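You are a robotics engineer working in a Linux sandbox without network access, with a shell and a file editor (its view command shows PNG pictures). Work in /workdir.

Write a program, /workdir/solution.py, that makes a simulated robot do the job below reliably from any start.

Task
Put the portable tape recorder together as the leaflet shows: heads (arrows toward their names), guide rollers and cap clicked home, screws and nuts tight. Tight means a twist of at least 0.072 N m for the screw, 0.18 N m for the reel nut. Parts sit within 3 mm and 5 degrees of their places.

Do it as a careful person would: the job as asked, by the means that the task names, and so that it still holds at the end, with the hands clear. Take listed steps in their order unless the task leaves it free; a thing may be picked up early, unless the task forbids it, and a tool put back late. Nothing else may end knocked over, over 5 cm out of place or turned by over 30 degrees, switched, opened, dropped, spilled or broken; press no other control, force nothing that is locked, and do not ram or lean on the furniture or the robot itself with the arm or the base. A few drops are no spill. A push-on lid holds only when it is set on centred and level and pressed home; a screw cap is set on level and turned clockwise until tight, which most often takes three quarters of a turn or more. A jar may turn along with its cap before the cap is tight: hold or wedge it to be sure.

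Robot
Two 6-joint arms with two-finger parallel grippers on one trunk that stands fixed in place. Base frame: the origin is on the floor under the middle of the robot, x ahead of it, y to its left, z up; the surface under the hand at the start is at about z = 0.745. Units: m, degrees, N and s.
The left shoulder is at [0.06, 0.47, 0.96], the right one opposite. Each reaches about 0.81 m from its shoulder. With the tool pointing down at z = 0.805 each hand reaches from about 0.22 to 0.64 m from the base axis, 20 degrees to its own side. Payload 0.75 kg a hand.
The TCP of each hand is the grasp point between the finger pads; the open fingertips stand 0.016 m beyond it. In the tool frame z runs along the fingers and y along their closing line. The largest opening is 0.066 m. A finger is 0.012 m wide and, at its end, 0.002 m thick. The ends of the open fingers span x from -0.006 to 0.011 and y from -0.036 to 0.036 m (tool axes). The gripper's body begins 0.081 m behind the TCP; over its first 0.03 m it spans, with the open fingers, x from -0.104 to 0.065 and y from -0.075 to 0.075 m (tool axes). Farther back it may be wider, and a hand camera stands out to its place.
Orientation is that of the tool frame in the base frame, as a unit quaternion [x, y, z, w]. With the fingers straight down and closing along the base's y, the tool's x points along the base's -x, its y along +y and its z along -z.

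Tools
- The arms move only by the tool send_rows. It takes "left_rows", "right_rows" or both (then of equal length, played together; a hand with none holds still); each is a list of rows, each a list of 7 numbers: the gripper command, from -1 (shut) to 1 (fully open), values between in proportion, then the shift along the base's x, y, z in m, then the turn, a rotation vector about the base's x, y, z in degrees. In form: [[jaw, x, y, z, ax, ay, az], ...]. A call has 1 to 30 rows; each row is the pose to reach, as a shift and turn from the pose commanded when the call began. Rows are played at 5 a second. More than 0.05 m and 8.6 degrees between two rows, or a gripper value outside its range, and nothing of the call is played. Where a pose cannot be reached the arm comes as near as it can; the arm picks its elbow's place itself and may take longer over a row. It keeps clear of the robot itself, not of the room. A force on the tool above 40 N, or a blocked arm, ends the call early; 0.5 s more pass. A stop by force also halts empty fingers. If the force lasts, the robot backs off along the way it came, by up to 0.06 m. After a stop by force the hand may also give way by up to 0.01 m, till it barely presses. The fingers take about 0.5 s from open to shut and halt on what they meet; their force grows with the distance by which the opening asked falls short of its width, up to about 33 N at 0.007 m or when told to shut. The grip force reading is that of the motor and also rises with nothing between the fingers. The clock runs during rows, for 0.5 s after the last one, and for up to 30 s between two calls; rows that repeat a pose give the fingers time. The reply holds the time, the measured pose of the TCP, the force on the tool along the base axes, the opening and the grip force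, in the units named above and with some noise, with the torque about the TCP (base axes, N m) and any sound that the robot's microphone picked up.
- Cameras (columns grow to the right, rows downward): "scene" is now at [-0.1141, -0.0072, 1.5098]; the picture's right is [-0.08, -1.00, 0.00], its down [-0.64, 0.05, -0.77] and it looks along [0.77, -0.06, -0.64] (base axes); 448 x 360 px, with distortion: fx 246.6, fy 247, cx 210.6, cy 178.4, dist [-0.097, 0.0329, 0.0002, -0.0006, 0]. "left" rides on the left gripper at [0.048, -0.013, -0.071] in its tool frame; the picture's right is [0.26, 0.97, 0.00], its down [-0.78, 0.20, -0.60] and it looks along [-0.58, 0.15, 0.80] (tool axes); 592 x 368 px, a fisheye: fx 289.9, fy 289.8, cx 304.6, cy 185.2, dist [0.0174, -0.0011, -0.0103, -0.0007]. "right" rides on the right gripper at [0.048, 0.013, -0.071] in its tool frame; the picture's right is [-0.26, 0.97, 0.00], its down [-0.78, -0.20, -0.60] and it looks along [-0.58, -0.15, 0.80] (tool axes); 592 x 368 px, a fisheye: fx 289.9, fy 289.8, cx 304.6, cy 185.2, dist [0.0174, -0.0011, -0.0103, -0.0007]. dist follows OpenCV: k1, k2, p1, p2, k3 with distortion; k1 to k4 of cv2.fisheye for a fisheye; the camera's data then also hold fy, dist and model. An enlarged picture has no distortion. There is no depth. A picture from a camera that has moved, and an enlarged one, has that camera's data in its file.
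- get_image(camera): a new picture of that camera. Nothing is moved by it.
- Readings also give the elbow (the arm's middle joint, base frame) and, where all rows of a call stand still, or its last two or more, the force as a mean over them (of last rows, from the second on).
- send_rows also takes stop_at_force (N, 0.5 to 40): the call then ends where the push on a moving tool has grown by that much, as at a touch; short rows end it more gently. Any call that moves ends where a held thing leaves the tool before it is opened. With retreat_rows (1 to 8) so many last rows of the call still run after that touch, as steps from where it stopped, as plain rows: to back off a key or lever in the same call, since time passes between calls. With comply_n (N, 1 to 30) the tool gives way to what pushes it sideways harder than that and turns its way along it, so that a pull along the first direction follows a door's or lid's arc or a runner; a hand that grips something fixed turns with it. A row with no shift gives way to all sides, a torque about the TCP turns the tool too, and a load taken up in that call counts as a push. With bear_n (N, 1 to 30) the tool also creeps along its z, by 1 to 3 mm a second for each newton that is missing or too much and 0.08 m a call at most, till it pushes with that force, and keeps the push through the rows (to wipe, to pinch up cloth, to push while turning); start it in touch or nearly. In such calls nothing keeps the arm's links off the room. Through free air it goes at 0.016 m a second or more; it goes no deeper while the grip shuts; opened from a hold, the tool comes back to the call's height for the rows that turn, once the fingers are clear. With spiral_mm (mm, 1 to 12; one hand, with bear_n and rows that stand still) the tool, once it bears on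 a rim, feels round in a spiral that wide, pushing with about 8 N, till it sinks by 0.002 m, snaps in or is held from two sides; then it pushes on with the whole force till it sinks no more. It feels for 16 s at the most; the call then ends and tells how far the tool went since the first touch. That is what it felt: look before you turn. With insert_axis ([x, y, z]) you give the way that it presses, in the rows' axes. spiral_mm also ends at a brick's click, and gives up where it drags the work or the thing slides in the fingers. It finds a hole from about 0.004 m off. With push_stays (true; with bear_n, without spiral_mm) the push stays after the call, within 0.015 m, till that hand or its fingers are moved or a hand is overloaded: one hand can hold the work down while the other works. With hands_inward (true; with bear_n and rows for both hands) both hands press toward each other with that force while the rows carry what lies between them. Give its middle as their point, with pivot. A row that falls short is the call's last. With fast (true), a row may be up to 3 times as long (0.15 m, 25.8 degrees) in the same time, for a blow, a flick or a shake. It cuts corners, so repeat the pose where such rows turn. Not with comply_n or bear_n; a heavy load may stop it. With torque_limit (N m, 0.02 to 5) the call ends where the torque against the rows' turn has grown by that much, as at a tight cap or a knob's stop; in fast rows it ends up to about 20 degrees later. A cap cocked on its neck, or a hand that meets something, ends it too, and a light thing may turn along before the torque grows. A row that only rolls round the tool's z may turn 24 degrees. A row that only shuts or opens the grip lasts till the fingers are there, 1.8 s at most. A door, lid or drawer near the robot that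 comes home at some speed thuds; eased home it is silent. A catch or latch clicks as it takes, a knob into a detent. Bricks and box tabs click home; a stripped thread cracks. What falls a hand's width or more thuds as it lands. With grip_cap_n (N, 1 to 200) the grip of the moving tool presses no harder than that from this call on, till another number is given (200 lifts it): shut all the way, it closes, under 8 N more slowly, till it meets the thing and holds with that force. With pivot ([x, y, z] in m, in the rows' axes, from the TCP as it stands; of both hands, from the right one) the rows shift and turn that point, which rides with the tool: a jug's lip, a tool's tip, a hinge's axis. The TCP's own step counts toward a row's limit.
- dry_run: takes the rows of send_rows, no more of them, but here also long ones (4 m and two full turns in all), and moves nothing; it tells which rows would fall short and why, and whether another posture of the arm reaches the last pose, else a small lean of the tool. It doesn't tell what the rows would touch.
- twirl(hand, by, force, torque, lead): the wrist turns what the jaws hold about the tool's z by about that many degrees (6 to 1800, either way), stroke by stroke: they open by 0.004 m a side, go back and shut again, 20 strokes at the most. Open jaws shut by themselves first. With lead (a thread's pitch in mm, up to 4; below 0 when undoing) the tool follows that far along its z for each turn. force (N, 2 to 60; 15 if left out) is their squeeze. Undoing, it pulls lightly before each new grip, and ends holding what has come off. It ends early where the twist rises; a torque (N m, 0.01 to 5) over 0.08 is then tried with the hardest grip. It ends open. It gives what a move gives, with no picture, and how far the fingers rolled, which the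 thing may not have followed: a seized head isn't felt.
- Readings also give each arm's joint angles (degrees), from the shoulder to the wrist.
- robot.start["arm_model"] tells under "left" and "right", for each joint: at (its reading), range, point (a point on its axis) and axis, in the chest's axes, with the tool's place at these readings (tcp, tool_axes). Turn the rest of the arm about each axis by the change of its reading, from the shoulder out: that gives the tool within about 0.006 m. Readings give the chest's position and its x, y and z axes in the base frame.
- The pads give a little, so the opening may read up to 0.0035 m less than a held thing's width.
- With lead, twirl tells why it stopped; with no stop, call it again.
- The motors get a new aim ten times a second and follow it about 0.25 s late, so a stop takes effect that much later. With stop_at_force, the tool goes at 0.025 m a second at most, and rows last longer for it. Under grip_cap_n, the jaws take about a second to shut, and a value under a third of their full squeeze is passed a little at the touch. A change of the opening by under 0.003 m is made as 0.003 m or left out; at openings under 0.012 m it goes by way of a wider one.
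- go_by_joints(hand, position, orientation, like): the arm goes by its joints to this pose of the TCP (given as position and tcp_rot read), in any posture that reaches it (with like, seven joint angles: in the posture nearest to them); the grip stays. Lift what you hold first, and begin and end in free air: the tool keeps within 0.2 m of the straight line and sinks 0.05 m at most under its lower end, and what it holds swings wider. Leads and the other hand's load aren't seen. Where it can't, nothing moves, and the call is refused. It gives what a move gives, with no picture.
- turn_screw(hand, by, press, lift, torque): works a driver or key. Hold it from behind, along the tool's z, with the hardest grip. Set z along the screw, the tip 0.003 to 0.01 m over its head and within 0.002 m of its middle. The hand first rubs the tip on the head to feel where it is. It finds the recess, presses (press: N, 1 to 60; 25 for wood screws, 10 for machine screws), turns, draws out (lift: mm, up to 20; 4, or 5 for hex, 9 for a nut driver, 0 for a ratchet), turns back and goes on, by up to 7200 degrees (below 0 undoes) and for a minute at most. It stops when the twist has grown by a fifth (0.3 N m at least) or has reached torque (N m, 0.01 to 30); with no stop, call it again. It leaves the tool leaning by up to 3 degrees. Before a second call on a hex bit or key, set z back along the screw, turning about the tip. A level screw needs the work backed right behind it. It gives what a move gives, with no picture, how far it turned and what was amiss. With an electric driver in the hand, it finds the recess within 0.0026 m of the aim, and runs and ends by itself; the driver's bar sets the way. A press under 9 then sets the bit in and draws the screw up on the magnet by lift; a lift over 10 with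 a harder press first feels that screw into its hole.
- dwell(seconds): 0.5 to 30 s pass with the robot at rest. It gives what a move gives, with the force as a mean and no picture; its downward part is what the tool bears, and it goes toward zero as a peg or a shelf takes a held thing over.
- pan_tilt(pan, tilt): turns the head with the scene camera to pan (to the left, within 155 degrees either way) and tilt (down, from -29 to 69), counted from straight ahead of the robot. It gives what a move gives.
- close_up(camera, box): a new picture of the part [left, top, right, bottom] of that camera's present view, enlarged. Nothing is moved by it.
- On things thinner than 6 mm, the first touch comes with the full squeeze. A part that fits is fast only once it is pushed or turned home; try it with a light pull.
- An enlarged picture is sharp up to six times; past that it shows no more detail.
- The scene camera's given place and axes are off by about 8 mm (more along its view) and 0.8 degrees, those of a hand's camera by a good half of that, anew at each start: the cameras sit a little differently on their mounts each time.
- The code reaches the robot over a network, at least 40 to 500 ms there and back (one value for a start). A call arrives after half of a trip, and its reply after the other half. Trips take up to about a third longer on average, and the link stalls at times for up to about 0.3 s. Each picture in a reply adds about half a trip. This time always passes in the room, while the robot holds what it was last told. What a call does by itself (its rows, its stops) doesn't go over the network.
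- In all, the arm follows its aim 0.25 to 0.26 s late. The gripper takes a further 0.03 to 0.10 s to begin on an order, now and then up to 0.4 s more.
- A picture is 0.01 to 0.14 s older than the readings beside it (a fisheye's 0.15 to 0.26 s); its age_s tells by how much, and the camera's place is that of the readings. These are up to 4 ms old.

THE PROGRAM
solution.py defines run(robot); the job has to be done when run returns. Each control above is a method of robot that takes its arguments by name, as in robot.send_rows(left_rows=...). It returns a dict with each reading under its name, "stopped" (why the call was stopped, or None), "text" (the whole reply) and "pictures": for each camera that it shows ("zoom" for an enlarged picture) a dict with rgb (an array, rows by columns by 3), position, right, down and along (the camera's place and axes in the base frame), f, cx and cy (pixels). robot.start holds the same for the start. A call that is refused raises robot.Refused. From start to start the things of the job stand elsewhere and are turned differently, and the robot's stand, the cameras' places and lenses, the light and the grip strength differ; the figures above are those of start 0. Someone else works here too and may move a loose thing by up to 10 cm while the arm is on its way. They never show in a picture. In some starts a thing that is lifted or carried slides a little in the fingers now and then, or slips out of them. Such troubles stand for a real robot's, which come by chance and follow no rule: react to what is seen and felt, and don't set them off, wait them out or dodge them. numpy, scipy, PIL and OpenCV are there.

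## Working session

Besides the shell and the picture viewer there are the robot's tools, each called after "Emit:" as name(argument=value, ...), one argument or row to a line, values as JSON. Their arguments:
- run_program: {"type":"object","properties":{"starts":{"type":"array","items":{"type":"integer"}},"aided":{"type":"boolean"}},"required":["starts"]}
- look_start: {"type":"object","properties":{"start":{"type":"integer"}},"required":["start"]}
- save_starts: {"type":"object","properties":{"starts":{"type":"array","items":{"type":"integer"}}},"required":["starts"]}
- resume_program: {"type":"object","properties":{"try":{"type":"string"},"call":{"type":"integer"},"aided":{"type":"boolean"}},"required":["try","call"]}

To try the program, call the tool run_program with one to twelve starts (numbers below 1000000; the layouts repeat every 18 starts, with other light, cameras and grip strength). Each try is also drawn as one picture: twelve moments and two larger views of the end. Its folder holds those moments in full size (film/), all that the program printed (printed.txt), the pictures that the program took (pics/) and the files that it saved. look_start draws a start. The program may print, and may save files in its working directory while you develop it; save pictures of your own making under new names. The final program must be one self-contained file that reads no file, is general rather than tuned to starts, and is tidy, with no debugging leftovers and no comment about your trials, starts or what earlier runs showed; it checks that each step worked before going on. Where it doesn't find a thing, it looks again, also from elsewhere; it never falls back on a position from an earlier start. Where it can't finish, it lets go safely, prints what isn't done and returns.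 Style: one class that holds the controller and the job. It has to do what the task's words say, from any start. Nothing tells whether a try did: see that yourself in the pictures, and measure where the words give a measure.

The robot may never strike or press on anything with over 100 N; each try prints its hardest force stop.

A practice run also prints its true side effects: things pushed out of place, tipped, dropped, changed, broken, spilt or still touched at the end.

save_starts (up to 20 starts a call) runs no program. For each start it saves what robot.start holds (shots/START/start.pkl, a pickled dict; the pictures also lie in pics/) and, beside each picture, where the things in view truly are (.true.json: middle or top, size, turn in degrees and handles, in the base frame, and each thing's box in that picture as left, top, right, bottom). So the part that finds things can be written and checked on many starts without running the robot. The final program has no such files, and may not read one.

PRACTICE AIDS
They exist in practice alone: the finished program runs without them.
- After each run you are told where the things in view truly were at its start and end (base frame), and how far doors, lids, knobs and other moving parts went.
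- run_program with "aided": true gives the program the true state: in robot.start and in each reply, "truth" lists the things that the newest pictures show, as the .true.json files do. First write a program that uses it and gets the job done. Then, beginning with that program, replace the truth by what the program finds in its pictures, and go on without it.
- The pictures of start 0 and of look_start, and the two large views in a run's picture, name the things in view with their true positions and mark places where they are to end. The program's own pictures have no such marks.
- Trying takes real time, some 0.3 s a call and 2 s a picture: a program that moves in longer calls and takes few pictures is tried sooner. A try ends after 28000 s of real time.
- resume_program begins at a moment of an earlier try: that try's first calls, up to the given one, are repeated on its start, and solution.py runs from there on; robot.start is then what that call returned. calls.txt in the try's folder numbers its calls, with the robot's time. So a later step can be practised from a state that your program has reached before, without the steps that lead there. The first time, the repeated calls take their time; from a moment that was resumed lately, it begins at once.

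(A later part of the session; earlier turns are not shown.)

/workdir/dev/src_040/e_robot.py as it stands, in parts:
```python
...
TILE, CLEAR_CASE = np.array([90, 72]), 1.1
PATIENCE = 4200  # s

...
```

View /workdir/dev/m.png

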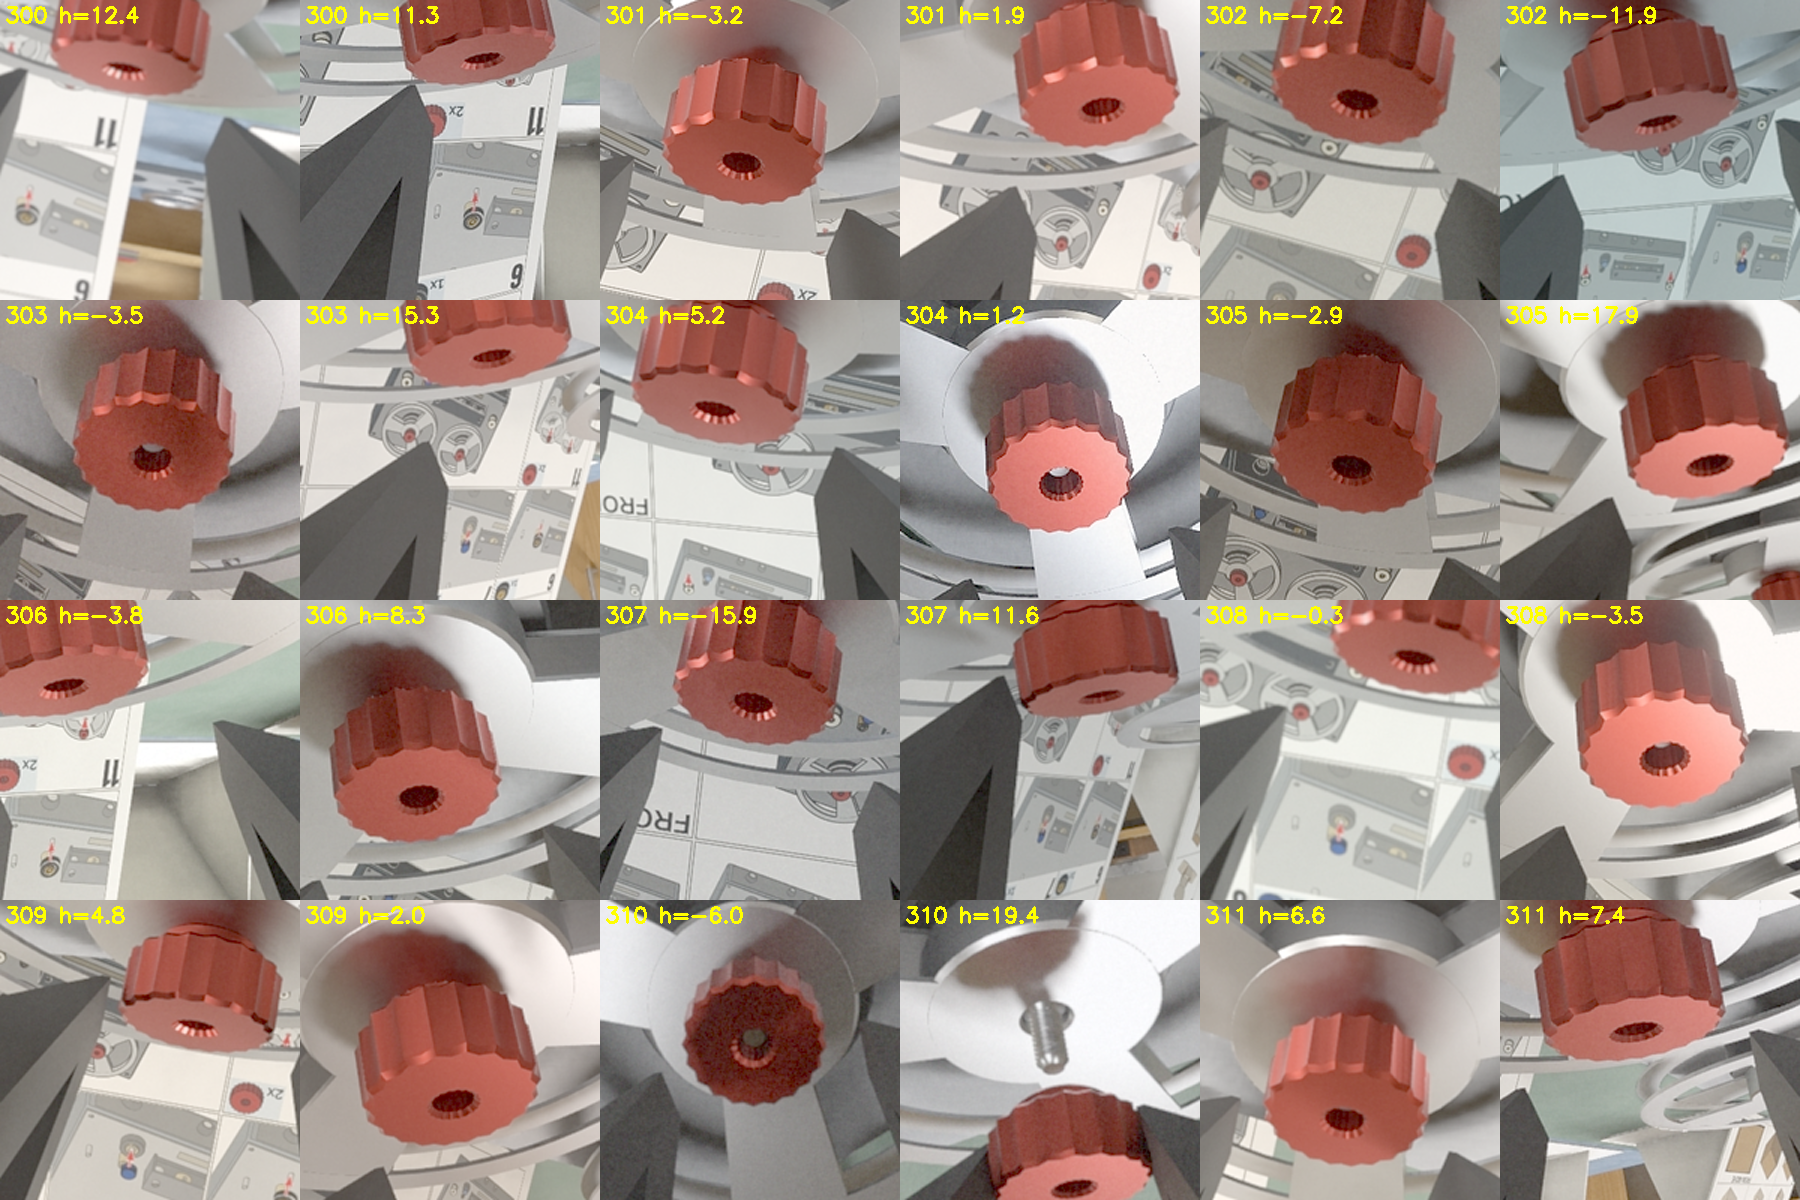

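```bash
cd /workdir; sed -i 's/^PATIENCE = 4200  # s/PATIENCE = 7200  # s/' solution.py dev/src/e_robot.py; diff dev/main_040.py solution.py; python3 -B -c "import solution; print(solution.PATIENCE, callable(solution.run))"; sed -n 2305,2340p solution.py; echo ---; grep -nE "open\(|imwrite|imread|pickle|np\.load|np\.save|truth|^import|^from|^class " solution.py
```

```text
1223c1223
< PATIENCE = 4200  # s
---
> PATIENCE = 7200  # s
7200 True
        self.barred += [self.leg] * bool(self.leg)
        offered, self.offered, self.leg = self.offered, None, None
        if offered:
            thing = offered.thing
            thing.seat, thing.pose = offered.seat, offered.pose
            self.things = [other for other in self.things if other is not thing] + [thing]
            with suppress(Mishap):
                self.hover(offered.hand, self.pose_of(thing)[:3, 3], backs=(70, 100))
                self.inspect(offered.hand, thing)
            self.offered = None
        self.survey()

    def run(self):
        """Works through the leaflet. After a mishap it takes stock and goes on from what it then finds."""
        self.reply = self.robot.pan_tilt(pan=0, tilt=48)
        mishaps, shaken = Counter(), True
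        while (seat := self.next_seat()) and mishaps[id(seat)] < 8 and self.reply["time_s"] < PATIENCE:
            try:
                if shaken:
                    self.recover()
                else:
                    self.advance(seat)
                shaken = False
            except (Mishap, self.robot.Refused, ValueError) as mishap:
                print(f"{seat.name}: {mishap}")
                mishaps[id(seat)] += 1
                shaken = True
        if self.next_seat():
            self.let_go()
            print("Not done:", ", ".join(seat.name for seat in SEATS if not (self.thing_on(seat) and self.thing_on(seat).done)))
        for hand in HANDS:
            self.park(hand)


def run(robot):
    Assembler(robot).run()
---
5:import itertools
6:from collections import Counter
7:from contextlib import suppress
8:from types import SimpleNamespace
10:import cv2
11:import numpy as np
12:from scipy import fft
13:from scipy.optimize import lsq_linear
14:from scipy.spatial import ConvexHull
15:from scipy.spatial.transform import Rotation
1226:class Mishap(Exception):
1259:class Assembler:
```

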